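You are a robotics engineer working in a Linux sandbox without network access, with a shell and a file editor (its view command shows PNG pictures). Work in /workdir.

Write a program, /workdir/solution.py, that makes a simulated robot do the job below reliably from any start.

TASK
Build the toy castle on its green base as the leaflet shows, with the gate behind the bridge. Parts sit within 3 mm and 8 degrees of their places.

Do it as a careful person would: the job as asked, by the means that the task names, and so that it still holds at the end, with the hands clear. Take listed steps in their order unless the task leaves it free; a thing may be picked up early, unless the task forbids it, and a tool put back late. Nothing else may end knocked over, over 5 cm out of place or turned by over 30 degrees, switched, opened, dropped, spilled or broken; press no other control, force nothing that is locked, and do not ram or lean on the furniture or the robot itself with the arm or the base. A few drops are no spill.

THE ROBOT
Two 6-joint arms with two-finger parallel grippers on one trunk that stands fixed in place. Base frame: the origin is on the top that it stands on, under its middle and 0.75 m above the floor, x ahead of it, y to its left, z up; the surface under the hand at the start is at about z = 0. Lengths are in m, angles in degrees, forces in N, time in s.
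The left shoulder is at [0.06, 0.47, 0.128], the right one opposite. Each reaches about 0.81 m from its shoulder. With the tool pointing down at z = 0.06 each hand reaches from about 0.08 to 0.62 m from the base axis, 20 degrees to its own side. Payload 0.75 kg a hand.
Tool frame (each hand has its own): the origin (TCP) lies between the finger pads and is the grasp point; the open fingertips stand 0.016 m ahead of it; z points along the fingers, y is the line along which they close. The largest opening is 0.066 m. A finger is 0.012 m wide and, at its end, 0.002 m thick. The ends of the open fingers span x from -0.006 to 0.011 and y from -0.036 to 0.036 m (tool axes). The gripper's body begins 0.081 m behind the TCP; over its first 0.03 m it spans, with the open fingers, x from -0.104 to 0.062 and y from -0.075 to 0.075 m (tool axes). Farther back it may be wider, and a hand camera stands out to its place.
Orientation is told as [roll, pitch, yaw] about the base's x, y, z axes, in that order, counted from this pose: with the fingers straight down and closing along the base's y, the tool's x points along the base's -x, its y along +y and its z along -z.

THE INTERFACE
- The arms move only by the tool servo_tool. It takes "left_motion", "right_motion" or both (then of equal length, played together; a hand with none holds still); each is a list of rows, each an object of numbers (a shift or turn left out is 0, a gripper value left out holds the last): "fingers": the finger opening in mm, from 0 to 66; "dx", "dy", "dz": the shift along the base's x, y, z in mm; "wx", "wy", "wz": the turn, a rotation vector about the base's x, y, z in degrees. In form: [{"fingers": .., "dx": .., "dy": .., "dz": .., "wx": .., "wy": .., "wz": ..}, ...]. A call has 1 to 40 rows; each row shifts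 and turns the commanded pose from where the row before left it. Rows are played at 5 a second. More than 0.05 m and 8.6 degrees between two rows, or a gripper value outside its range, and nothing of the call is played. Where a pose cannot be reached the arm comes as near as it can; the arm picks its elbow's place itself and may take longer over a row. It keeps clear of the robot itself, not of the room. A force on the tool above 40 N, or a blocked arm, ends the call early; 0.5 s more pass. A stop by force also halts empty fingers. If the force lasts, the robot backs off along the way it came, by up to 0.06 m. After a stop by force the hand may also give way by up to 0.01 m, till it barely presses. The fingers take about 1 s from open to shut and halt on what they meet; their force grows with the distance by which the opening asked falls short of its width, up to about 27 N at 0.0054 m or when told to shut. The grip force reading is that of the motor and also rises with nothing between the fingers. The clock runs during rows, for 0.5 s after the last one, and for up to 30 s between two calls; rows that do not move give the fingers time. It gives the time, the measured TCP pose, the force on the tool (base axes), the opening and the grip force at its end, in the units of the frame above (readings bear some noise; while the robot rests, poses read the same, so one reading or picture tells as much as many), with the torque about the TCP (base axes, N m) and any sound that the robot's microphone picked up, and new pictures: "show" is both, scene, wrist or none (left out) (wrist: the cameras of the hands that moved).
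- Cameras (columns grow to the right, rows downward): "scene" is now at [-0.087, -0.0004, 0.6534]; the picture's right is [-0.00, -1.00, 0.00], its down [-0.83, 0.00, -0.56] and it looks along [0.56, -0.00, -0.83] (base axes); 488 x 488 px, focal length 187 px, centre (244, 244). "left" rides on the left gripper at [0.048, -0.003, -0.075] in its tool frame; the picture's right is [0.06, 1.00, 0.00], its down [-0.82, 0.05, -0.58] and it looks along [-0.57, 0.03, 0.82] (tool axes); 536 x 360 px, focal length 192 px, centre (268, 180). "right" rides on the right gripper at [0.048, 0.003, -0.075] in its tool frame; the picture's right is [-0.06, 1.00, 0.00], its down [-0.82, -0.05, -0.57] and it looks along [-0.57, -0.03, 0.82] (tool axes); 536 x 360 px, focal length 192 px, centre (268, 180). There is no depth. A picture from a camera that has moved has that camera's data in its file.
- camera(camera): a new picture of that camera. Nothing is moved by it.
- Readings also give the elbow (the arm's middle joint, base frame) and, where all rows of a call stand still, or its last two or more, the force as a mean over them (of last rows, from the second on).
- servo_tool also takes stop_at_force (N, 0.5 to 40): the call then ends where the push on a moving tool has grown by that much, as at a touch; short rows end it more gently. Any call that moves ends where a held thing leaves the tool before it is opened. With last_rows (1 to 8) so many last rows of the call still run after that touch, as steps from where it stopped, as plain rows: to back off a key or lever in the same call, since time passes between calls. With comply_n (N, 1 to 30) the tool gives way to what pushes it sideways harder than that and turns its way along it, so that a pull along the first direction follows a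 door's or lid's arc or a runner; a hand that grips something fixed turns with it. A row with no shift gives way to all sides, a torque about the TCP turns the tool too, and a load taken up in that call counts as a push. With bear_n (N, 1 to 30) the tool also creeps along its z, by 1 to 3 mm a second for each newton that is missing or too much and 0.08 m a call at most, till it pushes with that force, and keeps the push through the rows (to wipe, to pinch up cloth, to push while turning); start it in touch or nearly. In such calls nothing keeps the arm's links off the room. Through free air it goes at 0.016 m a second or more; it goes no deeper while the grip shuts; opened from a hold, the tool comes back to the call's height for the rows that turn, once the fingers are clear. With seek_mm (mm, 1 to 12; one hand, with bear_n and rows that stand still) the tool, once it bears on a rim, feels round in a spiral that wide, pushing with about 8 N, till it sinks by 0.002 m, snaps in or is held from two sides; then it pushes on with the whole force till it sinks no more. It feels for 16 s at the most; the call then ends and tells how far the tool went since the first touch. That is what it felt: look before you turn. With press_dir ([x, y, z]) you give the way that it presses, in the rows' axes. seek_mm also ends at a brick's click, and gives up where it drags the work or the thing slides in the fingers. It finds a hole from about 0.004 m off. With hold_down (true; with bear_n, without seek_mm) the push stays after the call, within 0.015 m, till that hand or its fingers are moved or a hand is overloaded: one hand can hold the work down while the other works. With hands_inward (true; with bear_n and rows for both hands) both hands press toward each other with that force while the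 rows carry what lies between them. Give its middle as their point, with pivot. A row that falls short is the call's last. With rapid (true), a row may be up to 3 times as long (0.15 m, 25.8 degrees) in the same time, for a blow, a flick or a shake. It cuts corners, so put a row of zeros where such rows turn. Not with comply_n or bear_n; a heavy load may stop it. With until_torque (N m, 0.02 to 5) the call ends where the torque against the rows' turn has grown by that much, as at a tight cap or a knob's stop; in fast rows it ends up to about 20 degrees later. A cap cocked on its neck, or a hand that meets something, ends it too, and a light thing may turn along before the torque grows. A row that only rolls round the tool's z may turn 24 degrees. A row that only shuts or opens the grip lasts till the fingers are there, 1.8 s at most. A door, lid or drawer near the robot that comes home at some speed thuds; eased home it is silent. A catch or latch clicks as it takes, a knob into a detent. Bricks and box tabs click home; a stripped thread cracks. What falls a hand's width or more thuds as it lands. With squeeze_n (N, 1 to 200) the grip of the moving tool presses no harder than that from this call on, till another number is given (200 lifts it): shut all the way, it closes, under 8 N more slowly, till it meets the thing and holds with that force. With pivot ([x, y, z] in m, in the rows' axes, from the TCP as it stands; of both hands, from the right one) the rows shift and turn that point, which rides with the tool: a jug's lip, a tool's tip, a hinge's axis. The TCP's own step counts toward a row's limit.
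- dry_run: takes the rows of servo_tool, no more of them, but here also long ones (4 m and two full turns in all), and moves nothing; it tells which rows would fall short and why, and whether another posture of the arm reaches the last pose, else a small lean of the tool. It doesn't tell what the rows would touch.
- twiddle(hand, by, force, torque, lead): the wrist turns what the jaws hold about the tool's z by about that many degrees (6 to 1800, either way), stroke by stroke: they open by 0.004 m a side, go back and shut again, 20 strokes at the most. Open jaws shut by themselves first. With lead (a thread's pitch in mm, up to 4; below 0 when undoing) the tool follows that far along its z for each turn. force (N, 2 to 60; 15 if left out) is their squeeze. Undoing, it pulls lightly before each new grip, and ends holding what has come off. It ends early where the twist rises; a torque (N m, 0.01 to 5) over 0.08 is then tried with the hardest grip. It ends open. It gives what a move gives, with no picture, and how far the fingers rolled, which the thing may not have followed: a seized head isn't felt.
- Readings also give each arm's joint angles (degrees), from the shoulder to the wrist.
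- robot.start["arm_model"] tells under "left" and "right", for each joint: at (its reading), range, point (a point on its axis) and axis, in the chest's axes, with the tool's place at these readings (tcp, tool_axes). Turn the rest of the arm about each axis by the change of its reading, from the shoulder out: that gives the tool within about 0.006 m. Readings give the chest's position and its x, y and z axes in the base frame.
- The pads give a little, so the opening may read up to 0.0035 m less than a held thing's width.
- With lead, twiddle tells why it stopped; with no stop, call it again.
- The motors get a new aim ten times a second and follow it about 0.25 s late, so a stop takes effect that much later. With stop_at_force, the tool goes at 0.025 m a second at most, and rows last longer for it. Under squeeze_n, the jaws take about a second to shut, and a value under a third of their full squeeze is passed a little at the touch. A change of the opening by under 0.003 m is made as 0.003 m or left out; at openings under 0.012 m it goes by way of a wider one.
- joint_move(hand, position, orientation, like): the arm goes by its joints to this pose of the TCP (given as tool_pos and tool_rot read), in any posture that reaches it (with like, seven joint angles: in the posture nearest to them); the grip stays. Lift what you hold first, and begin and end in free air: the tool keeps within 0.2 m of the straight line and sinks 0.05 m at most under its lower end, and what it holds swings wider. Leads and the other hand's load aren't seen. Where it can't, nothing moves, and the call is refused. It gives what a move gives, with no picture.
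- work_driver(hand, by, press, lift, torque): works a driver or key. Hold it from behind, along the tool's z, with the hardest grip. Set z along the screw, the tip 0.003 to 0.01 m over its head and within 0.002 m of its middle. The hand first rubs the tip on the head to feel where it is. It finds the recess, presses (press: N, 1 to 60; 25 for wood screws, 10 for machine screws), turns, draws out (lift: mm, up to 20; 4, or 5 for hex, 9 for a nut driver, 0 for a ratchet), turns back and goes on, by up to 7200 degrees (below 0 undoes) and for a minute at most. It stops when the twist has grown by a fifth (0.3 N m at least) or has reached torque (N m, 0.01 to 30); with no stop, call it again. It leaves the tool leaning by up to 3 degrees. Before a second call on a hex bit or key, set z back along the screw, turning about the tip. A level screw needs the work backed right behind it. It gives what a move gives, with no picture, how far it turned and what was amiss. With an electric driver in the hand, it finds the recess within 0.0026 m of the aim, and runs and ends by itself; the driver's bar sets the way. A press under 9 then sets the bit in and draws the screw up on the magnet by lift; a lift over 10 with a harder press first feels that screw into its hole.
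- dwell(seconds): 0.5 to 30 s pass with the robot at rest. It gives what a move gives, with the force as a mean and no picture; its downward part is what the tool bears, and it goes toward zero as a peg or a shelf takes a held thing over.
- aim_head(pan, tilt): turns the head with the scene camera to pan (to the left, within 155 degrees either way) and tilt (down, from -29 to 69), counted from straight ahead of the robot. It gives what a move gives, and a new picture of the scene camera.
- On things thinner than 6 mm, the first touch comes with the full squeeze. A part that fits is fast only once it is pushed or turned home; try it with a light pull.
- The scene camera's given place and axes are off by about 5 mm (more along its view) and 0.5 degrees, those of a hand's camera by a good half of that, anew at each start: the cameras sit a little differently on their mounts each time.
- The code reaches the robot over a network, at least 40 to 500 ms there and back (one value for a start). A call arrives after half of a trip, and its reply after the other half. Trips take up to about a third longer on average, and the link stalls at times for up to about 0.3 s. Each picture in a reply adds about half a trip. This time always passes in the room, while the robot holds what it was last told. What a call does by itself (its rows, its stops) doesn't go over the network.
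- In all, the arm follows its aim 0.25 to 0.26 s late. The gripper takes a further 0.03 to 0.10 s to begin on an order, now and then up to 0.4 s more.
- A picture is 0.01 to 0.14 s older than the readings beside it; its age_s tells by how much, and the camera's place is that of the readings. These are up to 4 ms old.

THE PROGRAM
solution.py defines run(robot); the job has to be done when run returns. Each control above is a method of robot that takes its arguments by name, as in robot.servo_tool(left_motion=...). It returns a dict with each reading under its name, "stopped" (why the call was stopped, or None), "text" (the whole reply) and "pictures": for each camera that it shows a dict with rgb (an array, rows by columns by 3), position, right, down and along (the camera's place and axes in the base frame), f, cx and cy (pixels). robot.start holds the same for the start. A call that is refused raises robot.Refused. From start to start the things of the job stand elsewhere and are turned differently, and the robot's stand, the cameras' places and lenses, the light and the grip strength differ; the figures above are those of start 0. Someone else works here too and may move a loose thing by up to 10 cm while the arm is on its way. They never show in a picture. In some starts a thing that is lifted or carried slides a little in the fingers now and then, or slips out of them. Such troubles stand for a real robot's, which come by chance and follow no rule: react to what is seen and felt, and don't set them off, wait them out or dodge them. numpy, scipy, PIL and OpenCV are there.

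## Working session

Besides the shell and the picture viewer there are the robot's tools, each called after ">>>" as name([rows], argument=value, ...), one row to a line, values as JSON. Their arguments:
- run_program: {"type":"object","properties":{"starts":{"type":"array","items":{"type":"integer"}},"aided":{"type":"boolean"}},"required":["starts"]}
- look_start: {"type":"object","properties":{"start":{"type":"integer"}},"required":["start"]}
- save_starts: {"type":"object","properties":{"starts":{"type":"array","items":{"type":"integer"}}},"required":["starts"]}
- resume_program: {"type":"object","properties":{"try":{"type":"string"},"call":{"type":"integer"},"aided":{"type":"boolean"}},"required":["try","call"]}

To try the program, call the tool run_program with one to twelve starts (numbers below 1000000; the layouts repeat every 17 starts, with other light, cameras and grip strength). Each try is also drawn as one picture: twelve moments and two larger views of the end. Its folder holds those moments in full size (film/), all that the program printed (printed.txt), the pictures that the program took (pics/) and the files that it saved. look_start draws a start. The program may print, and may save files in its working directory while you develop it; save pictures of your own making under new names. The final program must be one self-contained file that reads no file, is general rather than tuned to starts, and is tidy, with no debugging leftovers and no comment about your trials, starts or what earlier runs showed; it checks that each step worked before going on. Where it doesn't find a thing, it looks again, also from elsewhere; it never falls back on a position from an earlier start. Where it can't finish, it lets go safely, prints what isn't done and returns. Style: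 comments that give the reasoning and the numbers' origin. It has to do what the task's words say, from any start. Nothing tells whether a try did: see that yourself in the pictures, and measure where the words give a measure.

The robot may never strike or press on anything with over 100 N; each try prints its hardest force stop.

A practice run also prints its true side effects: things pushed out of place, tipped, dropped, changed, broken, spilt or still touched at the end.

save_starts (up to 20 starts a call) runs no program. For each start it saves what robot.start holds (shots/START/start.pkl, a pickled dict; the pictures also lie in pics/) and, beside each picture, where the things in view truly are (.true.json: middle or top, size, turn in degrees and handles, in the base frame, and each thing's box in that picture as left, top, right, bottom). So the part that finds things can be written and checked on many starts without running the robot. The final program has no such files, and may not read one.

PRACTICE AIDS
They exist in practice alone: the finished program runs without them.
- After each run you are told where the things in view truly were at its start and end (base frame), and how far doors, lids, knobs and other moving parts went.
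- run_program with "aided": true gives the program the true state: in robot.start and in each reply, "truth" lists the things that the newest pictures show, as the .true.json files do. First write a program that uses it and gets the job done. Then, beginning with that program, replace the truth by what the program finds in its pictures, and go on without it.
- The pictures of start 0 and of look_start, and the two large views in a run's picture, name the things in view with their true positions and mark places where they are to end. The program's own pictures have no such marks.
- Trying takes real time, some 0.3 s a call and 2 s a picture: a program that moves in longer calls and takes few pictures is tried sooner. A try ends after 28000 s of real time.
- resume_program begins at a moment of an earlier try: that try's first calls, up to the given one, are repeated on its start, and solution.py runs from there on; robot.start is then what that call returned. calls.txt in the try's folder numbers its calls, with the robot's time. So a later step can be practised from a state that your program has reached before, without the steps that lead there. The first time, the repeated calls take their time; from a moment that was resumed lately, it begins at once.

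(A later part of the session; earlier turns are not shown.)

```bash
cd /workdir && cat src/h_job.py
```

```text
from g_plan import *  #DEV


# ---------------------------------------------------------------------------------------------
# The job.
# ---------------------------------------------------------------------------------------------

class Place:
    """Where a part belongs, in the base's frame, and the heights over that at which it has to find
    a peg or a slot. `on` are the places that hold it."""

    def __init__(self, kind, T, entries, on=()):
        self.kind, self.T, self.entries, self.on = kind, T, entries, on
        self.part = None


def leaflet_steps():
    """The leaflet's steps 2 to 9. Within a step, what is farthest from the hand goes in first."""
    def storey(kind, height, entry, under):
        return {a: Place(kind, pose(polar(STUD_CIRCLE, a, height), yaw=a + 180), [entry], under and [under[a]])
                for a in (0, 240, 120)}

    def wall(kind, a, b):
        return Place(kind, pose((towers[a].T[:3, 3] + towers[b].T[:3, 3]) / 2, yaw=(a + b) / 2 + 90),
                     [TOWER_SHOULDER, 55.3], [towers[a], towers[b]])

    towers = storey("tower", PLATE, 12.1, ())
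    turrets = storey("turret", PLATE + TOWER_SHOULDER, 8.2, towers)
    roofs = storey("roof", PLATE + TOWER_SHOULDER + TURRET_CAP, 24, turrets)
    keep = Place("keep", pose((0, 0, PLATE)), [14.2])
    return [*towers.values(), wall("gate", 120, 240), wall("battlement", 240, 0), wall("battlement", 0, 120), keep,
            Place("bridge", pose((np.mean(PINS), 0, PLATE)), [10]), *turrets.values(),
            Place("flag", pose((0, 0, PLATE + KEEP_CAP), yaw=-90), [12.1], [keep]), roofs[120], roofs[0], roofs[240]]


SLOTS = [polar(29, angle) for angle in (-30, 30)]  # their middles, in a tower's frame

# Views of the table for the left hand, mirrored for the right: x, y, heading and pitch. They are
# high enough to pass over any part, and turn the wrist enough to tell its joints' zeros apart.
VIEWPOINTS = [(300, 110, -60, 10), (220, 120, 5, 0), (400, 230, -10, 0), (260, 290, 40, -10),
              (140, 220, -20, -10), (330, 400, -100, -5), (290, 250, -140, 5)]

# N: many times a part's weight, and far from harming it. A roof is a wedge between the fingers: a
# light squeeze may let it slide and a hard one drive it out, so after a slip the other is tried.
SQUEEZE, ROOF_SQUEEZES = 20.0, (18.0, 12.0)
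JOSTLED = (1.5, 1.5, 0.05, 0.05, 0.05, 3)  # doubt in the pose of a part that has settled on its peg
TRIES = 10      # at one peg or slot, or at finding a move that the robot allows
PATIENCE = 10   # troubles with no more parts in place than before; a vain search counts thrice
STEPS = 150     # moves in all: 15 parts, some twice, and room for taking the castle down again


class NotFound(Trouble):
    """The whole table has been searched in vain."""


def hand_pose(arm, x, y, z, heading=0, pitch=0):
    return pose((x, arm.sign * y, z), turn(0, 0, arm.sign * heading) @ turn(0, -pitch, 0) @ DOWN)


class Job:
    def __init__(self, robot):
        self.scene, self.places = Scene(robot), leaflet_steps()
        self.planner = Planner(self.scene)
        self.arms = self.scene.arms
        self.chance = np.random.default_rng(0)
        self.mishaps, self.unloading, self.roof_slips = (Trouble, robot.Refused), None, 0

    # Getting about

    def make_way(self, arm):
        self.park(self.arms[arm is self.arms[0]])

    def travel(self, arm, goal):
        self.make_way(arm)
        self.cross(arm, goal)

    def cross(self, arm, goal):
        """Rise into the open and go over to the goal, or to where it is open above the goal."""
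        obstacles = self.scene.obstacles(arm) + self.scene.halos(arm)
        start = in_the_open(arm, arm.T, obstacles)
        if start[2, 3] > arm.T[2, 3]:
            arm.glide(start, 12)
        arm.follow(route(arm, in_the_open(arm, goal, obstacles), obstacles))

    def park(self, arm):
        home = hand_pose(arm, 250, 420, 270)
        if norm(offset(arm.T, home)) > 40:
            self.cross(arm, home)
            arm.anchor()

    # Looking

    def viewpoints(self):
        return [(arm, hand_pose(arm, x, y, 235, *turned)) for arm in self.arms for x, y, *turned in VIEWPOINTS]

    def viewpoints_round(self, point, away=125):
        """Up to four poses from which a hand's camera sees this point between the fingers."""
        found = []
        for arm in sorted(self.arms, key=lambda arm: norm(arm.shoulder - point)):
            for swing in (0, 60, -60):
                heading = yaw_of((point - arm.shoulder)[:, None]) + swing
                R = turn(0, 0, heading) @ turn(0, -15, 0) @ DOWN
                T = pose(point + polar(-away, heading, max(120, 200 - point[2])), R)
                if arm.spare(arm.joints_for(T)) > 4:
                    found.append((arm, T))
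        return found[:4]

    def tour(self, viewpoints, touched=None):
        """Look from each of these poses that can be reached."""
        for arm, T in viewpoints:
            try:
                self.travel(arm, T)
            except Trouble as trouble:
                print(f"A viewpoint is left out: {trouble}.")
                arm.anchor()
            else:
                if arm.opening < WIDEST - 4:
                    arm.set_fingers(WIDEST)
                yield arm, *self.scene.look(arm, touched)

    def survey(self):
        """Both hands go over their halves of the table. That also teaches them their flaws."""
        self.scene.find_base()
        for arm, view, _ in self.tour(self.viewpoints()):
            self.scene.find(arm, view, lying=False)

    def sweep(self, viewpoints):
        """Search the view from each of these poses, till nothing is missing; returns the views. One
        picture leaves a fallen part's distance and turn in doubt, so a find is seen from more sides."""
        scene, views = self.scene, []
        for arm, view, _ in self.tour(viewpoints):
            views.append(view)
            for part in scene.find(arm, view, lying=True):
                sides = self.viewpoints_round(part.middle())[:3]
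                more = [view for _, view, _ in self.tour(sides, {part: spread(LYING)})]
                scene.parts = [other for other in scene.parts if other is not part]
                scene.study(part.kind, [view, *more], part.middle(), 35, [part.T])
            if not scene.missing():
                break
        return views

    def hunt(self):
        """Look for what is missing: round where it last was, down into the castle, then all over."""
        scene, castle = self.scene, self.scene.base.T[:3, 3]
        for centre, away in [*((part.middle() * [1, 1, 0], 125) for part in scene.lost[-3:]), (castle, 30)]:
            views = self.sweep(self.viewpoints_round(centre + self.chance.normal(0, (10, 10, 0)), away))
            for kind in scene.missing() if views else ():
                scene.study(kind, views, centre, 150)
            if not scene.missing():
                break
        else:
            scatter = (20, 20, 5, 0, 0, 12)  # a search that is done again must not give the same pictures
            far = [(arm, nudge(self.chance.normal(0, scatter), T[:3, 3]) @ T) for arm, T in self.viewpoints()]
            centre = scene.lost[0].middle() if scene.lost else castle
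            self.sweep(sorted(far, key=lambda viewpoint: norm(viewpoint[1][:2, 3] - centre[:2])))
        if scene.missing():
            raise NotFound(f"not to be found: {', '.join(scene.missing())}")
        scene.lost = []

    def take_stock(self):
        """Know where all parts are. A loose one that has come to sit in an empty place counts as built."""
        scene = self.scene
        if scene.missing():
            self.hunt()
        for place, part in itertools.product(self.places, scene.parts):
            if not (place.part or part.parent) and self.sits_well(place, part):
                part.T = settled(part.kind, part.T, place.T[2, 3])
                self.install(part, place)
                trace("  ADOPT", part.kind)  #DEV

    # Places

    def built(self):
        return [place.part for place in self.places if place.part]

    def install(self, part, place):
        """Count a part as built."""
        part.parent, part.home, place.part = self.scene.base, place.T[:3, 3], part

    def reopen(self, part):
        """Count a part as loose again."""
        for place in self.places:
            if place.part is part:
                place.part = part.parent = None

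    def sits_well(self, place, part):
        """Whether the part is within the task's 3 mm, and its 8 degrees less the doubt in the pictures."""
        errors = [offset(self.scene.base.T @ place.T @ twin, part.T) for twin in twins(place.kind)]
        if place.part: trace("  sits", place.kind, min(errors, key=lambda error: norm(error[3:])), versus(part), versus(self.scene.base))  #DEV
        return part.kind == place.kind and norm(errors[0][:3]) < 3 and min(norm(error[3:]) for error in errors) < 5.5

    def confirm(self, place, views):
        """See that a part sits in its place, with more views from other sides if need be. If it does
        not, it is a loose part again. One that is hidden from all sides is left as it is."""
        scene, part = self.scene, place.part
        more = self.tour(self.viewpoints_round(part.middle()), {part: spread(JOSTLED)})
        for news in itertools.chain([[]], ([view] for _, view, _ in more)):
            views += news
            found, quality = scene.refit(part, views)
            trace("  refit", part.kind, len(views), quality)  #DEV
            if quality > (0.55 if len(views) < 4 else 0.48) and self.sits_well(place, found):
                return True
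        if quality:
            self.reopen(part)
            part.T, view = found.T, max(views, key=lambda view: len(view.edge_points(part, scene.standing())[0]))
            if quality < 0.7 and not pin_down(view, part, [part], scene.standing(), spread((3, 3, 5, 5, 5, 5)), 0.65):
                scene.forget(part)
        return not quality

    def inspect(self):
        """Look at the castle from both sides, and more closely at what does not show well, from the
        top down. What bears a part that sits well must sit well, too. Returns what is out of place."""
        scene, wrong = self.scene, []
        viewpoints = dict(reversed(self.viewpoints_round(carry(scene.base.T, 50 * UP))))
        views = [view for _, view, _ in self.tour(viewpoints.items())]
        for place in reversed(self.places):
            if place.part and not any(other.part and place in other.on for other in self.places):
                if place.kind == "tower":  # its slots may have been hidden from the hand that took it
                    face(place.part, views, scene.standing(), scene.doubt(place.part))
                if not self.confirm(place, views):
                    wrong.append(place.kind)
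        return wrong

    def seat(self, place):
        """The pose to aim at. Pegs and slots have about 1 mm of play, so it follows the parts that
        hold it, as far as it must."""
        T = self.scene.base.T @ place.T
        under = [holder.part.T if holder.part else self.seat(holder) for holder in place.on]
        if len(under) == 2:
            slots = [min(carry(tower, SLOTS), key=lambda slot: norm(slot - T[:3, 3])) for tower in under]
            along = (slots[0] - slots[1]) * np.sign((slots[0] - slots[1]) @ T[:3, 0])
            return pose([*((slots[0] + slots[1]) / 2)[:2], T[2, 3]], yaw=np.degrees(np.arctan2(along[1], along[0])))
        if under:
            aside = (under[0][:3, 3] - T[:3, 3]) * [1, 1, 0]
            twist = offset(T, under[0])[5] / 2 if place.kind == "turret" else 0
            return shifted(T, aside - unit(aside) * min(norm(aside), 0.5)) @ pose(yaw=twist)
        return T

    # Handling

    def approach(self, move):
        """Bring the open fingers round the part, with a look at each stage. They open wider than
        they must where there is room."""
        scene, arm, part, grip = self.scene, move.arm, move.part, move.grip
        expected, others = part.T, [body for body in scene.standing() if body is not part]

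        def room(opening):
            return min(clearance(arm.parts(part.T @ grip.T, opening), others), arm.own_gap(part.T @ grip.T, opening))

        self.travel(arm, backed(part.T @ grip.T, grip.back))
        wide = min(grip.opening + WIDER, WIDEST)
        arm.set_fingers(wide if room(wide) > min(8, room(grip.opening) - 0.5) else grip.opening)
        if arm.miss(backed(part.T @ grip.T, grip.back)) > 15:
            scene.look(arm)
        for distance, tolerance in (grip.back, 2), (0, 1.2):
            if scene.missing() or norm(offset(expected, part.T)) > 12 or room(arm.opening) < 1.5:
                raise Trouble(f"things are not where they were, near the {part.kind}")
            arm.glide(backed(part.T @ grip.T, distance), 15, free=distance > 0)
            view, qualities = scene.look(arm)
            tint = tint_of(part, view, others) if is_standing(part) else 1
            trace("  tint", tint, "miss", arm.miss(backed(part.T @ grip.T, distance)), "opening", arm.opening)  #DEV
            if part in scene.parts and (qualities.get(part, 0) < 0.45 or tint < 0.25):
                scene.forget(part)
            if part not in scene.parts or not distance and arm.miss(part.T @ grip.T) > 8:
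                raise Trouble(f"the {part.kind} is not where the fingers are to shut")
            arm.settle(backed(part.T @ grip.T, distance), tolerance)

    def take(self, move):
        """Shut the fingers on the part and lift it."""
        arm, part, grip = move.arm, move.part, move.grip
        self.approach(move)
        trace(" grasp error", offset(arm.T, part.T @ grip.T), versus(part))  #DEV
        arm.set_fingers(0, squeeze_n=ROOF_SQUEEZES[self.roof_slips % 2] if part.kind == "roof" else SQUEEZE)
        trace(" closed", arm.opening, grip.width, arm.squeeze)  #DEV
        if abs(arm.opening - grip.width) > 4.5:  # the pads give by up to 3.5 mm
            arm.set_fingers(grip.opening)
            arm.glide(backed(arm.T, grip.back), 15)
            raise Trouble(f"the fingers have not shut on the {part.kind} as they should")
        # The pads have centred and squared it; along them it is where it was seen.
        off = offset(np.eye(4), inverse(arm.T) @ part.T @ grip.T) * [1, 0, 1, 0, 1, part.kind == "flag"]
        part.T, part.parent = arm.T @ as_pose(off) @ inverse(grip.T), arm
        arm.held = part
        arm.glide(shifted(arm.T, 30 * UP), 10)

    def put(self, arm, seat, entries, under=()):
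        """Lower the held part to the pose that seat() gives, on the things `under` it. The arm is soft:
        where the part lands on a rim, it stays behind its command and presses with only 2 to 4 N."""
        part, scene, hover = arm.held, self.scene, entries[0] + 4
        # A part that has sunk by 7 mm has found its peg or slot. On the table nothing can catch.
        stages, slack = [entry - 7 for entry in entries if entry > 20], 3.5 if entries[0] else 7
        aside, touched = np.zeros(3), {}

        def above(height):
            return shifted(seat(), height * UP + aside) @ inverse(part.T) @ arm.T

        def look():
            view, qualities = scene.look(arm, touched)
            if qualities.get(part, 0) < 0.42:
                raise Trouble(f"the {part.kind} is not in the fingers as it was")
            for thing in under:  # one that is mostly hidden, and grey against grey, cannot be judged
                in_sight = view.edge_points(thing, [part, *scene.standing()])[3].sum() > 250
                if in_sight and qualities.get(thing, 1) < (0.42 if thing is scene.base else 0.3):
                    raise Trouble(f"the {thing.kind} is not where it was")

        def has_room():
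            """Whether the hand, as it holds the part by now, can go down there and open."""
            others = [body for body in scene.standing() if body is not part]
            hands = (arm.parts(above(height), arm.opening + WIDER - 2) for height in (0, hover / 2))
            return min(clearance(hand, others) for hand in hands) > 0.5

        def line_up():
            """Bring it over its place, till a look finds it there."""
            for count in range(4):
                look()
                trace(" hover error", offset(part.T, shifted(seat(), hover * UP)))  #DEV
                if not has_room():
                    raise Trouble(f"the {part.kind} has slid too far in the fingers")
                near = count and arm.miss(above(hover)) < 3
                arm.settle(above(hover), 0.9 if count else 2.5, carry(inverse(arm.T), part.T[:3, 3]))
                if near:
                    break
            trace(" entry error", offset(part.T, shifted(seat(), hover * UP)), "aside", aside)  #DEV

        def sinks_to(height):
            """Lower it and look. If it is held up but not cocked, draw it a little past the middle."""
            past = np.zeros(3)
            for _ in range(2):
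                arm.glide(shifted(above(height), past), 4, free=False)
                trace(" down to", height, "left", offset(arm.T, above(height)))  #DEV
                look()
                error = offset(shifted(seat(), height * UP), part.T)
                trace(" is at", height, error)  #DEV
                if error[2] < slack or norm(error[3:5]) > 6:
                    break
                past = -np.clip(error[:3], -1.5, 1.5) * [1, 1, 0]
            return error[2] < slack and norm(error[3:5]) < slack

        def slides_home():
            arm.glide(above(0), 4, free=False)
            trace(" home, left", offset(arm.T, above(0)))  #DEV
            return arm.T[2, 3] - above(0)[2, 3] < 7

        self.travel(arm, above(hover + 15))
        for attempt in range(TRIES):
            line_up()
            caught = next((height for height in stages or [0] if not sinks_to(height)), None)
            if caught is None and (not stages or slides_home()):
                return
            # The pictures may be off by most of a mm. A wall that has met a tower's shoulder is raised
            # at that end, and is next aimed away from it. Other misses are not told apart.
            if len(stages) > 1 and caught == stages[0]:
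                aside = aside + 0.7 * np.tanh(offset(seat(), part.T)[3:] @ seat()[:3, 1] / 2) * seat()[:3, 0]
            else:
                aside = aside / 2 + self.chance.normal(0, 0.08 * (attempt + 1), 3) * [1, 1, 0]
            touched[scene.base] = spread((1.5, 1.5, 0.02, 0.02, 0.02, 0.7))
            # Cocked on a peg, it would take that along. So it is righted as it rises, where there is room.
            rise = max(0, Body(seat(), part.shape).lowest() + hover + 8 - part.lowest())
            arm.glide(above(hover + 8) if has_room() else shifted(arm.T, rise * UP), 10, free=False)
        raise Trouble(f"the {part.kind} does not go in")

    def let_go(self, arm, floor=0.0):
        """Open the fingers, so that the part sinks the last bit to this height, and draw them back."""
        part, grip = arm.held, grip_of(arm)
        arm.set_fingers(grip.opening)
        part.T, part.parent, arm.held = settled(part.kind, part.T, floor), None, None
        arm.glide(backed(arm.T, grip.back), 15)

    def set_down(self, arm, T):
        part = arm.held
        self.put(arm, lambda: T, [0])
        self.let_go(arm)
        self.scene.look(arm, {part: 4 * self.scene.doubt(part)})

    def feel_down(self, arm):
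        """For a part that cannot be made out in the fingers, or has no good place to go: lower the
        hand, over a free spot if it can be, until it stays behind its command, and let go."""
        part, scene = arm.held, self.scene
        with contextlib.suppress(*self.mishaps):
            spot = next(stands[0].T for stands in self.planner.free_stands(part, [np.eye(4)], scene.base) if stands)
            self.travel(arm, pose([*spot[:2, 3], 130], arm.T[:3, :3]))
        goal = arm.T
        with contextlib.suppress(*self.mishaps):
            while arm.T[2, 3] - goal[2, 3] < 5 and clearance(arm.parts(goal, WIDEST), scene.obstacles(arm)) > 8:
                goal = shifted(goal, -5 * UP)
                arm.glide(goal, 5, free=False)
        scene.forget(part)
        self.let_go(arm)

    def choose(self, place):
        """The next move toward filling this place, and whether it ends there. Like parts are
        shared out among the places that are left so that all of them come easiest."""
        scene, planner = self.scene, self.planner
        for part in sorted(scene.parts, key=lambda part: -part.middle()[2]):
            if not part.parent and (not is_standing(part) or part.gap(scene.base) < 10):  # it has fallen
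                start = Stand(scene, part, part.T)
                move = planner.detour(start)
                return move.cost > 30 and planner.make_room(start, self.built()) or move, False
        places = [other for other in self.places if other.kind == place.kind and not other.part]
        starts = [Stand(scene, part, part.T) for part in scene.parts if part.kind == place.kind and not part.parent]
        ends = [[Stand(scene, starts[0].part, self.seat(other) @ twin, other.entries[0] + 20)
                 for twin in twins(place.kind)] for other in places]
        moves = [[planner.move(start, stands) for stands in ends] for start in starts]
        costs = [[min(move.cost, 15) for move in row] for row in moves]
        shares = itertools.permutations(range(len(starts)))
        first = min(shares, key=lambda share: sum(costs[n][m] for m, n in enumerate(share[:len(places)])))[0]
        if costs[first][0] < 15:
            return moves[first][0], True
        return planner.make_room(starts[first], []) or planner.detour(starts[first], ends[0]), False

    def is_allowed(self, move):
        """Ask the robot about both ends of a move before a part is touched."""
        self.make_way(move.arm)
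        move.arm.set_fingers(move.grip.opening)
        return all(move.arm.can_reach([shifted(T, 30 * UP), shifted(T, -2 * UP), backed(T, move.grip.back)])
                   for T in (move.part.T @ move.grip.T, move.goal @ move.grip.T))

    def fill(self, place):
        """One move toward filling this place."""
        for _ in range(TRIES):
            move, direct = self.choose(place)
            if move.cost == np.inf or self.is_allowed(move):
                break
            trace("  barred", move.arm.side, move.cost)  #DEV
            self.planner.tried[move.part, move.arm, move.grip] += 10
        if move.cost == np.inf:
            raise Trouble(f"no way is found to take a {place.kind}")
        arm, part = move.arm, move.part
        trace("MOVE", part.kind, f"lean {lean_of(part.T):.0f}>{lean_of(move.goal):.0f}", "start pitch", np.degrees(np.arcsin(-(part.T @ move.grip.T)[2, :2])), "w", move.grip.width, arm.side, "direct" if direct else "detour", f"cost {move.cost:.1f}", "from", part.T[:3, 3], "to", move.goal[:3, 3], "pitch", np.degrees(np.arcsin(-(move.goal @ move.grip.T)[2, :2])), "grip cost", move.grip.cost)  #DEV
        twin = inverse(self.seat(place)) @ move.goal
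        self.planner.tried[part, arm, move.grip] += 1
        self.reopen(part)
        self.take(move)
        if direct:
            under = [self.scene.base, *(holder.part for holder in place.on)]
            self.put(arm, lambda: self.seat(place) @ twin, place.entries, under)
            if part.kind == "tower":  # pushed outward on their studs, towers leave the walls 1 mm more room
                arm.glide(shifted(arm.T, 0.5 * UP - 3 * part.T[:3, 0]), 1, free=False)
            self.let_go(arm, place.T[2, 3])
            self.install(part, place)
            if not self.confirm(place, [self.scene.look(arm, {part: spread(JOSTLED)})[0]]):
                raise Trouble(f"the {part.kind} has not stayed in its place")
        else:
            self.scene.look(arm)
            self.set_down(arm, move.goal)

    # The whole

    def unload(self, arm):
        """Set down what this hand holds, or note that it has slipped out."""
        scene, part = self.scene, arm.held
        self.roof_slips += part.kind == "roof"
        arm.set_fingers(0)
        if arm.opening < 1:
            scene.forget(part)
            arm.held = None
        elif scene.look(arm)[1].get(part, 0) < 0.5:
            self.feel_down(arm)
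        elif norm(offset(part.T, settled(part.kind, part.T))) < 5:  # it has slid back onto the table
            self.let_go(arm)
        elif self.unloading is part or (T := self.planner.resting_place(arm)) is None:
            self.feel_down(arm)
        else:
            self.unloading = part  # should this fail, it is not tried twice
            self.set_down(arm, T)
        self.unloading = None

    def free_hands(self):
        """Leave nothing in the hands, and take them aside."""
        for arm in self.arms:
            arm.anchor()
            if arm.held:
                self.unload(arm)
        for arm in sorted(self.arms, key=lambda arm: abs(arm.T[1, 3])):
            self.park(arm)

    def step(self, shaken):
        """Do the next thing that is to be done, and return whether there was any. After a trouble,
        nothing is taken for granted."""
        scene = self.scene
        if shaken:
            self.free_hands()
            if scene.base:
                scene.follow_base()
            else:
                self.survey()
            if self.built():
                self.inspect()
        self.take_stock()
        DEV["snapshot"](self)  #DEV
        if place := next((place for place in self.places if not place.part), None):
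            self.fill(place)
        elif wrong := self.inspect():
            raise Trouble(f"out of place: {', '.join(wrong)}")
        else:
            self.free_hands()
        return bool(place)

    def give_up(self):
        """Leave nothing in the hands. If there is no better way, a part goes down where it is."""
        with contextlib.suppress(*self.mishaps):
            self.free_hands()
        for arm in self.arms:
            with contextlib.suppress(*self.mishaps):
                if arm.held:
                    self.feel_down(arm)
                    self.park(arm)
        print("Not done:", ", ".join(place.kind for place in self.places if not place.part) or "the last check")

    def build(self, shaken=True):
        troubles = collections.Counter()  # by the number of parts that are in place
        for _ in range(STEPS):
            try:
                if not self.step(shaken):
                    print("The castle is built.")
                    return
                shaken = False
            except Exception as trouble:  # whatever it is, the hands must not be left as they are
                print(f"Trouble: {trouble}.")
                trace("TROUBLE", trouble, "" if isinstance(trouble, self.mishaps) else __import__("traceback").format_exc())  #DEV
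                shaken = True
                troubles[len(self.built())] += 3 if isinstance(trouble, NotFound) else 1
                if max(troubles.values()) > PATIENCE:
                    break
        self.give_up()


def run(robot):
    Job(robot).build()
```

```bash
cd /workdir && cat src/f_scene.py src/d_search.py
```

```text
from e_arm import *  #DEV


# ---------------------------------------------------------------------------------------------
# The scene: what stands where. Every picture corrects it, and the arm that took it.
# ---------------------------------------------------------------------------------------------

KIT = {"roof": 3, "tower": 3, "turret": 3, "gate": 1, "battlement": 2, "keep": 1, "bridge": 1, "flag": 1}
NEARBY = cells((30, 580), (-522.5, 523))   # where the parts are laid out
AFAR = cells((-25, 800), (-687.5, 688))    # as far as a hand gets, for what has rolled away


def spread(doubt, T=np.eye(4)):
    """Covariance in base axes of six deviations along the axes of T."""
    R = block_diag(T[:3, :3], T[:3, :3])
    return R @ np.diag(np.square(doubt)) @ R.T


def pin_down(view, mover, bodies, others, doubt, least=0.47, leaps=()):
    """Fit one pose that may be far off. Unless the present one leads to a good fit, start again from
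    the likeliest of many others within its doubt, also after each of the motions `leaps`. Returns
    the quality of the best; if that is under `least`, all stays as it was and the answer is 0."""
    start = {body: body.T for body in {mover, view, *bodies, *others} if mover in body.line()}

    def restore(poses, motion=np.eye(4)):
        for body, T in poses.items():
            body.T = motion @ T

    def attempt(motion, favour=0.0):
        restore(start, motion)
        fit = Fit([view], bodies, {mover: doubt}, others)
        seen, evidence = sum(map(fit.seen, bodies)), sum(map(fit.evidence, bodies))
        return evidence + favour * seen, 0.45 + evidence / max(seen, 1), {body: body.T for body in start}

    # Another pose has to be better by more than the qualities' scatter. Most of the flag's edges
    # are those of its pole, which fit well even if it has slid or turned.
    tries = [attempt(np.eye(4), 0.04)]
    for leap in [np.eye(4), *leaps] if tries[0][1] < 0.6 or mover.shape is SHAPES["flag"] else ():
        restore(start, leap)
        steps = np.random.default_rng(0).multivariate_normal(np.zeros(6), 2 * doubt, 4000)
        motions = likely_steps(view, bodies, [*bodies, *others], steps, mover.middle())
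        tries += [attempt((inverse(motion) if view in start else motion) @ leap) for motion in motions]
    _, quality, poses = max(tries, key=lambda t: t[0])
    restore(poses if quality >= least else start)
    return quality * (quality >= least)


@functools.cache
def halo(kind):
    """Where a loose part may be once someone has moved it by up to 100 mm."""
    height = SHAPES[kind].corners[:, 2].max() - 6
    return Shape([cylinder((-250, 270), (height, 270))], spacing=20.0)


class Scene:
    def __init__(self, robot):
        self.robot = robot
        self.arms = [Arm(robot, side) for side in ("left", "right")]
        self.base = self.leaflet = None
        self.parts, self.lost = [], []

    def missing(self):
        counts = {kind: count - sum(part.kind == kind for part in self.parts) for kind, count in KIT.items()}
        return {kind: count for kind, count in counts.items() if count}

    def forget(self, part):
        trace("  FORGET", part.kind, part.T[:3, 3])  #DEV
        self.parts.remove(part)
        self.lost.append(part)
        part.parent = None

    def standing(self):
        """All that is there, but for the arms and what they hold."""
        bodies = [Body(pose(), CAMERA_POST), *map(Arm.foot, self.arms), self.leaflet, self.base, *self.parts]
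        return [body for body in bodies if body and body.parent not in self.arms]

    def obstacles(self, arm):
        """All that this arm must keep clear of."""
        other = self.arms[arm is self.arms[0]]
        return self.standing() + other.parts(other.T, other.opening)

    def halos(self, arm):
        """An empty hand passes high over wherever a loose part may be by now. One that has slipped
        out over the base may have stayed that high."""
        loose = self.lost + [part for part in self.parts if not part.parent and not arm.held]
        lifts = [part.lowest() * (norm(part.middle()[:2] - self.base.T[:2, 3]) < 130) for part in loose]
        return [Body(pose([*part.middle()[:2], lift]), halo(part.kind)) for part, lift in zip(loose, lifts)]

    def doubt(self, thing):
        """How far a thing may be from where it was last seen, when nothing has touched it."""
        if thing is self.base:
            return spread((1, 1, 0.02, 0.02, 0.02, 0.4))
        spin = spread((0, 0, 0, 0, 0, thing.kind == "flag"), thing.T)  # it is round
        if thing.parent is self.base:
            return spread((0.4, 0.4, 0.05, 0.05, 0.05, 1)) + 2 ** 2 * spin
        if thing.parent:  # flat pads leave it free to slide along them and to turn between them
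            return spread((1, 0.4, 1, 0.5, 1.5, 0.6), thing.parent.T) + 0.7 ** 2 * spin
        return spread((1.5, 1.5, 0.02, 0.02, 0.02, 2) if is_resting(thing) else (1.5, 1.5, 1, 2, 2, 2)) + 8 ** 2 * spin

    def rein_in(self, thing, play):
        """The errors of many fits must not add up: a built part stays within this play of its place."""
        if thing.parent is self.base:
            aside = (thing.T[:3, 3] - carry(self.base.T, thing.home)) * [1, 1, 0]
            thing.T = shifted(thing.T, -unit(aside) * max(0, norm(aside) - play))

    def look(self, arm, touched=None):
        """Take a picture with this hand and correct all that it shows. `touched` gives wider doubts
        for things that may have moved. Returns the view, and for each thing that shows well enough
        the quality of its fit."""
        view, touched = arm.view(), touched or {}
        for part in self.parts:
            self.rein_in(part, 1.3)
        others = self.obstacles(arm)
        near = [thing for thing in [self.base, *self.parts] if thing is not arm.held
                and norm(thing.middle() - view.T[:3, 3]) < 480 and view.share(thing) > 0]
        if arm.held:
            self.find_in_hand(arm, view, others)
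            others.append(arm.held)
        steady = [thing for thing in near if thing not in touched] or near
        if steady:
            pin_down(view, arm, steady, others, arm.pose_doubt() + spread((1.5, 1.5, 0.5, 0.1, 0.1, 0.3)))
        for thing in near:
            if thing in touched:
                pin_down(view, thing, [thing], others, touched[thing])
        things, qualities = near + [arm.held] * bool(arm.held), {}
        # What does not fit must not pull the rest along: go again without it.
        start = {body: body.T for body in (arm, view, self.base, *self.parts)}
        while things:
            doubts = {arm: arm.pose_doubt(), **{thing: self.doubt(thing) for thing in things}}
            fit = Fit([view], things, doubts, others, (4, 2.5, 2))
            qualities.update({thing: fit.quality(thing) for thing in things if fit.shows(thing)})
            fitting = [thing for thing in things if qualities.get(thing, 1) > 0.42]
            trace(" look", arm.side, "moved", offset(arm.truly(arm.q), arm.T), " ".join(f"{t.kind[:4]}{'*' * (t is arm.held)}:{fit.quality(t):.2f}/{fit.seen(t):.0f}{versus(t) if t is arm.held or t is self.base or t in touched else ''}" for t in things if fit.shows(t)))  #DEV
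            if fitting == things:
                arm.learn(fit.doubt(arm))
                break
            things = fitting
            for body, T in start.items():
                body.T = T
        for thing in near:
            if thing in self.parts and thing.kind in FACINGS and not thing.parent and thing in things:
                if np.ptp(np.sort(thing.votes)[-2:]) < 120:
                    face(thing, [view], others, self.doubt(thing))
            if qualities.get(thing, 1) < 0.55:  # it may have caught on the wrong edges
                self.rein_in(thing, 0.4)
            if qualities.get(thing, 1) < 0.5 and not thing.parent:
                qualities[thing] = self.recheck(thing, qualities[thing], view, others)
        view.on_base = inverse(self.base.T) @ view.T  # this stays true when the base's pose is corrected
        return view, qualities

    def find_in_hand(self, arm, view, others):
        """A held part may have slid a little, or else have sunk between the pads or swung round their ends."""
        part = arm.held
        start = part.T  #DEV
        quality = pin_down(view, part, [part], others, 9 * self.doubt(part))
        if quality < 0.6:
            slips = [(15, 0), (30, 0), (50, 0), *((0, swing) for swing in (-75, -50, -25, 25, 50, 75))]
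            leaps = [nudge(np.r_[-sunk * UP, swing * arm.T[:3, 1]], carry(arm.T, TIP)) for sunk, swing in slips]
            pin_down(view, part, [part], others, spread((5, 1.5, 5, 8, 9, 5), arm.T), max(0.6, quality + 0.2), leaps)
        if norm(offset(start, part.T)) > 3.5: trace("  SLID", part.kind, offset(start, part.T))  #DEV

    def recheck(self, thing, before, view, others):
        """A loose thing is not seen well at its pose: look round that, and forget it if it is gone.
        From afar, its colour there is enough to keep it."""
        wide = (5, 5, 0.02, 0.02, 0.02, 3 if thing is self.base else 8) if is_resting(thing) else (3, 3, 3, 5, 5, 5)
        start = thing.T  #DEV
        quality = pin_down(view, thing, [thing], others, spread(wide), least=max(0.55, before + 0.15))
        trace("  recheck", thing.kind, start[:3, 3], f"{before:.2f} -> {quality:.2f} tint {tint_of(thing, view, others):.2f}", offset(start, thing.T))  #DEV
        if not quality and before < 0.33 and thing is not self.base:
            if norm(thing.middle() - view.T[:3, 3]) < 250 or tint_of(thing, view, others) < 0.7:
                self.forget(thing)
        return quality or before

    def refit(self, part, views):
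        """A copy of a built part as these pictures together show it, free to stand high or to lean,
        and the quality of its fit: 0 if they hardly show it. The flag is tried at several turns."""
        others, tries = [body for body in self.standing() if body is not part], []
        for view in views:
            view.T = self.base.T @ view.on_base
        for yaw in span(18, 6) if part.kind == "flag" else [0]:
            thing = Thing(part.kind, part.T @ pose(yaw=yaw))
            fit = Fit(views, [thing], {thing: (1.5, 1.5, 1.5, 1, 1, 3)}, others)
            tries.append((fit.evidence(thing), thing, max(fit.quality(thing), 0.01) * fit.shows(thing)))
        return max(tries, key=lambda t: t[0])[1:]

    def find(self, arm, view, lying):
        """Look through a picture for the parts that are missing, and return those that it shows."""
        where = [cell for cell in (AFAR if lying else NEARBY) if norm(cell - view.T[:3, 3]) < 450]
        if lying:
            where += list(carry(self.base.T, cells((-82.5, 83), (-82.5, 83), PLATE)))
        others, known, found = self.obstacles(arm), len(self.parts), []
        for kind, count in self.missing().items():
            found += search(kind, count, view, where, upright(kind), others)
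            if lying:
                found += search(kind, count, view, where, toppled(kind), others, LYING)
        for _, thing in sorted(found, key=lambda pair: -pair[0]):
            if thing.kind in self.missing() and not any(map(thing.overlaps, self.obstacles(arm))):
                trace("  found", thing.kind, thing.T[:3, 3], round(yaw_of(thing.T)), "lean", round(lean_of(thing.T)), round(_), versus(thing))  #DEV
                self.parts.append(thing)
        return self.parts[known:]

    def study(self, kind, views, centre, reach, guesses=()):
        """Look for a missing part in several pictures at once, however it lies."""
        others, found = self.standing(), []
        for T in [*guesses, *rummage(kind, views, centre, reach, others)]:
            thing = Thing(kind, T)
            face(thing, views, others, (6, 6, 6, 10, 10, 10), (6, 4, 2.5, 2))
            thing, fit = levelled(thing, views, others)
            tint = max(tint_of(thing, view, others) for view in views)
            trace("   study", kind, f"q {fit.quality(thing):.2f} ev {fit.evidence(thing):.0f} tint {tint:.2f} at", thing.middle(), "up", thing.T[2, :3], "low", round(thing.lowest(), 1), is_resting(thing), any(map(thing.overlaps, others)), level=2)  #DEV
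            if fit.quality(thing) > 0.55 and fit.shows(thing) and tint > 0.5 and not any(map(thing.overlaps, others)):
                found.append((fit.evidence(thing), thing))
        if found:
            self.parts.append(max(found, key=lambda pair: pair[0])[1])
            trace("  STUDY", kind, reach, [round(e) for e, _ in found], "at", self.parts[-1].middle(), "up", self.parts[-1].T[2, :3], "low", round(self.parts[-1].lowest(), 1))  #DEV
        if not found: trace("  STUDY", kind, reach, "nothing")  #DEV

    def head_views(self):
        """A picture from the head, and for as long as more are asked for, others with it turned."""
        for aim in (None, (15, 48), (-15, 64), (0, 56)):
            reply = self.robot.aim_head(pan=aim[0], tilt=aim[1]) if aim else self.robot.camera(camera="scene")
            view = View(reply["pictures"]["scene"], camera_pose(reply["pictures"]["scene"]))
            view.hidden |= view.cover([body for arm in self.arms for body in arm.parts(arm.T, arm.opening)], 0)
            yield view

    def find_base(self):
        """Find the base, and the leaflet that the arms must keep clear of."""
        for view in self.head_views():
            found = search("base", 1, view, cells((140, 530), (-192.5, 193)), upright("base"), ())
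            self.base = found[0][1] if found else self.base
            known = [self.base] if self.base else []
            found = search("leaflet", 1, view, cells((415, 640), (-220, 220)), upright("leaflet"), known)
            self.leaflet = found[0][1] if found else self.leaflet
            if self.base and self.leaflet:
                break
        if not self.base:
            raise Trouble("the base is not to be seen")
        trace("base", self.base.T[:3, 3], yaw_of(self.base.T), "leaflet", self.leaflet and self.leaflet.T[:3, 3])  #DEV

    def follow_base(self):
        """Find the base again with all that is built on it, which someone may have moved."""
        castle = [thing for thing in [self.base, *self.parts] if self.base in thing.line()]
        for view, reach in zip(self.head_views(), (40, 60, 60, 80)):
            if pin_down(view, self.base, castle, (), spread((reach, reach, 0.02, 0.02, 0.02, 8))):
                trace("base", self.base.T[:3, 3], yaw_of(self.base.T), versus(self.base))  #DEV
                return
        raise Trouble("the base is not to be seen")
from c_vision import *  #DEV


# ---------------------------------------------------------------------------------------------
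# Finding things whose place is not known.
# ---------------------------------------------------------------------------------------------

CELL = 55.0  # within this width a thing shows nearly the same edges
SPOTS = grid(span(CELL / 2, 5), span(CELL / 2, 5), [0]).astype(np.float32)
STANDING = (3, 3, 0.05, 0.05, 0.05, 4)  # doubts in the pose of a thing that stands on a level top
LYING = (3, 3, 2, 4, 4, 4)


def twins(kind):
    return [pose(yaw=yaw) for yaw in range(0, 360, REPEAT[kind])]


def upright(kind):
    """Poses to try for a standing thing. Which of its six corners is which is settled afterwards."""
    if kind == "leaflet":
        return [pose(yaw=yaw) for yaw in span(18, 3)]
    whole, step = {"base": (60, 4), "tower": (60, 10), "flag": (360, 20)}.get(kind, (REPEAT[kind], 10))
    return [pose(yaw=yaw) for yaw in range(0, whole, step)]


def tipping(kind, T):
    """The tilt at which a part that rests at T would fall over. The weight of a hollow part may be
    centred up to a fifth of its height above its shape's middle, so there are several answers."""
    shape = SHAPES[kind]
    corners, rise = carry(T, shape.corners), np.ptp(shape.corners[:, 2]) / 5 * (kind in HOLLOW)
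    middles = carry(T, shape.inside.mean(0) + np.outer(np.linspace(0, rise, 5), UP))
    foot = ConvexHull(corners[corners[:, 2] < 0.3, :2]).equations
    return np.degrees(np.arctan2(-(middles[:, :2] @ foot[:, :2].T + foot[:, 2]).max(1), middles[:, 2]))


def righting(up):
    """The shortest turn that makes this direction point up."""
    axis = np.cross(up, UP) if up[2] > -0.999 else np.eye(3)[0]
    return unit(axis) * np.degrees(np.arccos(np.clip(up[2], -1, 1)))


@functools.cache
def rests(kind, repeats=True):
    """The ways in which a part can rest on the table, upright first: on each side of its hull
    where it is not about to tip. Without `repeats`, those that look alike are given once."""
    middle, found = SHAPES[kind].inside.mean(0), [np.eye(4)]
    for plane in sorted(Solid(SHAPES[kind].corners).planes, key=lambda p: -(p[:3] @ middle + p[3])):
        R = turn(righting(-plane[:3]))
        T = pose(-(plane[:3] @ middle + plane[3]) * UP - R @ middle, R)
        alike = [known @ twin for known in found for twin in twins(kind)[:1 if repeats else None]]
        if all(T[2, :3] @ known[2, :3] < 0.97 for known in alike) and tipping(kind, T).max() > 3:
            found.append(T)
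    return found


def settled(kind, T, floor=0.0):
    """Where a part comes to rest that is left at T: it tips onto the nearest of its sides."""
    rest = max(rests(kind), key=lambda rest: rest[2, :3] @ T[2, :3])
    corners = carry(T, SHAPES[kind].corners)
    T = nudge(np.r_[0, 0, 0, righting(T[:3, :3] @ rest[2, :3])], corners[corners[:, 2].argmin()]) @ T
    return shifted(T, (floor - Body(T, SHAPES[kind]).lowest()) * UP)


def is_resting(thing):
    """Whether it is flat on the table, and does not lean on anything."""
    return norm(offset(thing.T, settled(thing.kind, thing.T))) < 1


def is_standing(thing):
    return lean_of(thing.T) < 1 and abs(thing.T[2, 3]) < 1


def toppled(kind):
    return [pose(yaw=yaw) @ rest for rest in rests(kind, False)[1:] for yaw in range(0, 360, 12)]


def cells(xs, ys, z=0.0):
    return grid(np.arange(xs[0], xs[1] + 1, CELL), np.arange(ys[0], ys[1] + 1, CELL), [z])


def score_cell(kind, cell, postures, view, taken):
    """The best spot in this cell for each posture, by colour and by edges: (score, pose)."""
    shape, far = SHAPES[kind], norm(view.T[:3, 3] - cell)

    def tint(points):
        row, column, usable = view.locate(points)
        usable &= ~taken[row, column]
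        return (view.tint_map(kind)[row, column] * usable).sum(-1, float) / (usable.sum(-1) + 0.2 * points.shape[-2])

    if tint((cell + SPOTS[::2, None] + np.outer([4, 20, 45], UP))[:, :, None]).max() < 0.3:
        return []
    found = []
    for posture in postures:
        body = Body(shifted(posture, cell), shape)
        tints = tint(carry(body.T, shape.inside[:24]) + SPOTS[:, None])
        good = np.flatnonzero(tints > 0.35)
        if len(good):
            ids, _, normals, _ = view.edge_points(body, (), 4.0)
            points = carry(inverse(view.T) @ body.T, shape.points[ids]).astype(np.float32)
            blur = 3 if far > 350 else 5 if far > 190 else 9  # about what 5 mm look like from there
            shifts = SPOTS[good] @ view.T[:3, :3]
            values, row, column, usable = view.edge_values(points + shifts[:, None], normals, blur)
            usable &= ~taken[row, column]
            scores = (values * usable).sum(1) / (usable.sum(1) + 15) * np.sqrt(tints[good])
            found.append((scores.max(), shifted(body.T, SPOTS[good[scores.argmax()]])))
    return found


def face(thing, views, others, doubt, reaches=(2.5, 2)):
    """Little tells which way round a tower, the base or the flag is, so each picture has a vote."""
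    start, tries, rolls = thing.T, [], is_resting(thing) and not is_standing(thing)
    for k in range(len(thing.votes)):
        thing.T = start @ pose(yaw=360 * k / len(thing.votes))
        if rolls:  # a tower lies higher on its ribs than on its side
            thing.T = shifted(thing.T, -thing.lowest() * UP)
        thing.votes[k] += Fit(views, [thing], {thing: doubt}, others, reaches).evidence(thing)
        tries.append(thing.T)
    best = thing.votes.argmax()
    thing.T, thing.votes = tries[best], np.roll(thing.votes, -best)


def tint_of(thing, view, others):
    """How well the colours suit a thing at its pose."""
    points = carry(thing.T, thing.shape.inside[:150])
    row, column, usable = view.locate(points)
    for other in others:
        if other is not thing and other.shape is not SHAPES["base"]:  # things may lie on the base
            usable &= other.meets(view.T[:3, 3], points - view.T[:3, 3]) == 1
    return view.tint_map(thing.kind)[row[usable], column[usable]].sum(dtype=float) / max(usable.sum(), 1)


def levelled(thing, views, others):
    """A fallen part and its fit: flat on the table, unless the pictures clearly say otherwise."""
    level = copy.copy(thing)
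    level.T = settled(thing.kind, thing.T)
    fit = Fit(views, [thing], {thing: LYING}, others, (2,))
    level_fit = Fit(views, [level], {level: STANDING}, others)
    if norm(offset(thing.T, level.T)) < 4 or level_fit.evidence(level) > 0.85 * fit.evidence(thing):
        return level, level_fit
    return thing, fit


def search(kind, count, view, where, postures, others, doubt=STANDING):
    """Things of this kind in the cells `where`, apart from the known `others`: (merit, thing).
    A thing that the picture's border cuts is easily mistaken, so it is left to another picture."""
    taken = view.cover([body for body in others if body.shape is not SHAPES["base"]], 1)
    guesses = [guess for cell in where for guess in score_cell(kind, cell, postures, view, taken)]
    guesses = sorted((guess for guess in guesses if guess[0] > 0.2), key=lambda guess: -guess[0])[:300]
    guesses = [(score, T) for score, T in guesses if view.share(Body(T, SHAPES[kind])) > 0.7]
    marks = np.array([[*carry(T, SHAPES[kind].middle), *(25 * T[:3, 2])] for _, T in guesses])
    found = []
    for k in peaks(marks, [score for score, _ in guesses], 10, 2 * count + 4):
        thing = Thing(kind, guesses[k][1])
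        fit = Fit([view], [thing], {thing: doubt}, others, (6, 4, 2.5, 2))
        if kind in FACINGS and fit.quality(thing) > 0.35:
            face(thing, [view], others, doubt)
            fit = Fit([view], [thing], {thing: doubt}, others, (3, 2))
        if doubt is not STANDING and fit.quality(thing) > 0.5:
            thing, fit = levelled(thing, [view], others)
        tint = tint_of(thing, view, others)
        trace("   cand", kind, round(guesses[k][0], 2), thing.T[:3, 3].round(), round(yaw_of(thing.T)), round(lean_of(thing.T)), f"q {fit.quality(thing):.2f} seen {fit.seen(thing):.0f} tint {tint:.2f}", level=3)  #DEV
        if fit.quality(thing) > 0.57 and fit.shows(thing) and tint > 0.55:
            found.append((fit.evidence(thing) * tint, thing))
    return sorted(found, key=lambda pair: -pair[0])


def first_met(bodies, eye, rays):
    return np.min([body.meets(eye, rays) for body in bodies], 0)


class Witness:
    """Tells for many poses at once how well a part there would suit a picture. The known `others`
    may hide it, and edges that they account for do not speak for it."""

    def __init__(self, view, kind, others):
        self.view, self.kind = copy.copy(view), kind
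        pixels = grid(*(range(0, size, 2) for size in view.hidden.shape))[:, ::-1]
        rays = np.c_[(pixels - view.centre) / view.f, np.ones(len(pixels))] @ view.T[:3, :3].T
        self.depth = 1000 * first_met(others, view.T[:3, 3], 1000 * rays).reshape(len(view.hidden) // 2, -1)
        known = np.zeros(view.hidden.shape, np.uint8)
        for body in others:
            known[view.index(view.edge_points(body, others, 1.0)[1])[:2]] = 1
        new = cv2.dilate(known, np.ones((3, 3), np.uint8))[..., None] == 0
        self.view.slopes, self.view.maps = [slope * new for slope in view.slopes], {}

    def evidence(self, turns, shifts, blur):
        """The length of the edges that are found, less a quarter of all that should be in sight."""
        view, shape = self.view, SHAPES[self.kind]
        turns = (turns.transpose(0, 2, 1) @ view.T[:3, :3]).astype(np.float32)
        shifts = carry(inverse(view.T), shifts)[:, None].astype(np.float32)
        inside = shape.inside[:30] @ turns + shifts
        row, column, usable = view.index(view.pixels(inside))
        usable &= inside[..., 2] < self.depth[row // 2, column // 2]
        tint = (view.tint_map(self.kind)[row, column] * usable).sum(1, float) / (usable.sum(1) + 1)
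        some = np.linspace(0, len(shape.points) - 1, 130).astype(int)
        local, steps, *sides = (vectors[some].astype(np.float32) @ turns
                                for vectors in (shape.points, shape.steps, shape.left, shape.right))
        local += shifts
        left, right = ((local * side).sum(2) < 0 for side in sides)
        along = view.pixels(local + steps) - view.pixels(local)
        values, row, column, usable = view.edge_values(local, along[..., ::-1] * [-1, 1], blur)
        usable &= np.where(shape.soft[some], left ^ right, left | right)
        usable &= local[..., 2] < self.depth[row // 2, column // 2] + 3
        return ((values * tint[:, None] - 0.25) * usable * np.linalg.norm(along, axis=2)).sum(1)


def rummage(kind, views, centre, reach, others):
    """Likely poses within `reach` of the centre for a part that may lean on others, turned any way.
    Poses are drawn at random and let down onto what is known; the best are varied, ever less."""
    shape, chance, count = SHAPES[kind], np.random.default_rng(0), 5000
    witnesses = [Witness(view, kind, others) for view in views]
    xs, eye = span(reach + 100, 3), np.r_[centre[:2], 1e5]
    heights = eye[2] * (1 - first_met(others, eye, grid(xs, xs, [-eye[2]]))).reshape(len(xs), -1)
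    heights = cv2.erode(heights, np.ones((3, 3), np.uint8))  # so that it can sink in beside a wall
    skin = np.vstack([shape.corners[::2], shape.skin[::6]]) - shape.middle
    postures = [T[:3, :3] for T in rests(kind) + 3 * [np.eye(4)]]
    turns = np.array([turn(0, 0, chance.uniform(0, 360)) @ postures[k % len(postures)] for k in range(count)])
    turns = np.vstack([turns, Rotation.random(2 * count, chance).as_matrix()])
    spots = chance.uniform(-reach, reach, (len(turns), 2))
    for size, blur in zip((14, 12, 10, 8, 6, 5, 4, 3, 2, 0), (13, 13, 9, 9, 9, 5, 5, 5, 3, 3)):  # mm, pixels
        points = skin @ turns.transpose(0, 2, 1)
        i, j = np.clip((points[..., :2] + spots[:, None] - xs[0]) / 3 + 0.5, 0, len(xs) - 1).astype(int).T
        middles = np.c_[centre[:2] + spots, (heights[i, j].T - points[..., 2]).max(1)]
        shifts = middles - turns @ shape.middle
        scores = np.concatenate([sum(witness.evidence(turns[batch], shifts[batch], blur) for witness in witnesses)
                                 for batch in np.array_split(np.arange(len(turns)), 6)])
        best = peaks(np.c_[middles, shape.radius * turns[..., 2], 20 * turns[..., 0]], scores, size + 14, 5 * size + 6)
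        trace("   rumm", size, blur, scores[best[:5]], middles[best[0]], turns[best[0], :, 2], level=3)  #DEV
        parents = np.r_[best, chance.choice(best, count)]
        scatter = np.vstack([np.zeros((len(best), 5)), chance.normal(0, size, (count, 5))])
        turns = Rotation.from_rotvec(scatter[:, 2:] / shape.radius).as_matrix() @ turns[parents]
        spots = spots[parents] + scatter[:, :2]
    return [pose(shifts[k], turns[n]) for n, k in enumerate(best)]
```

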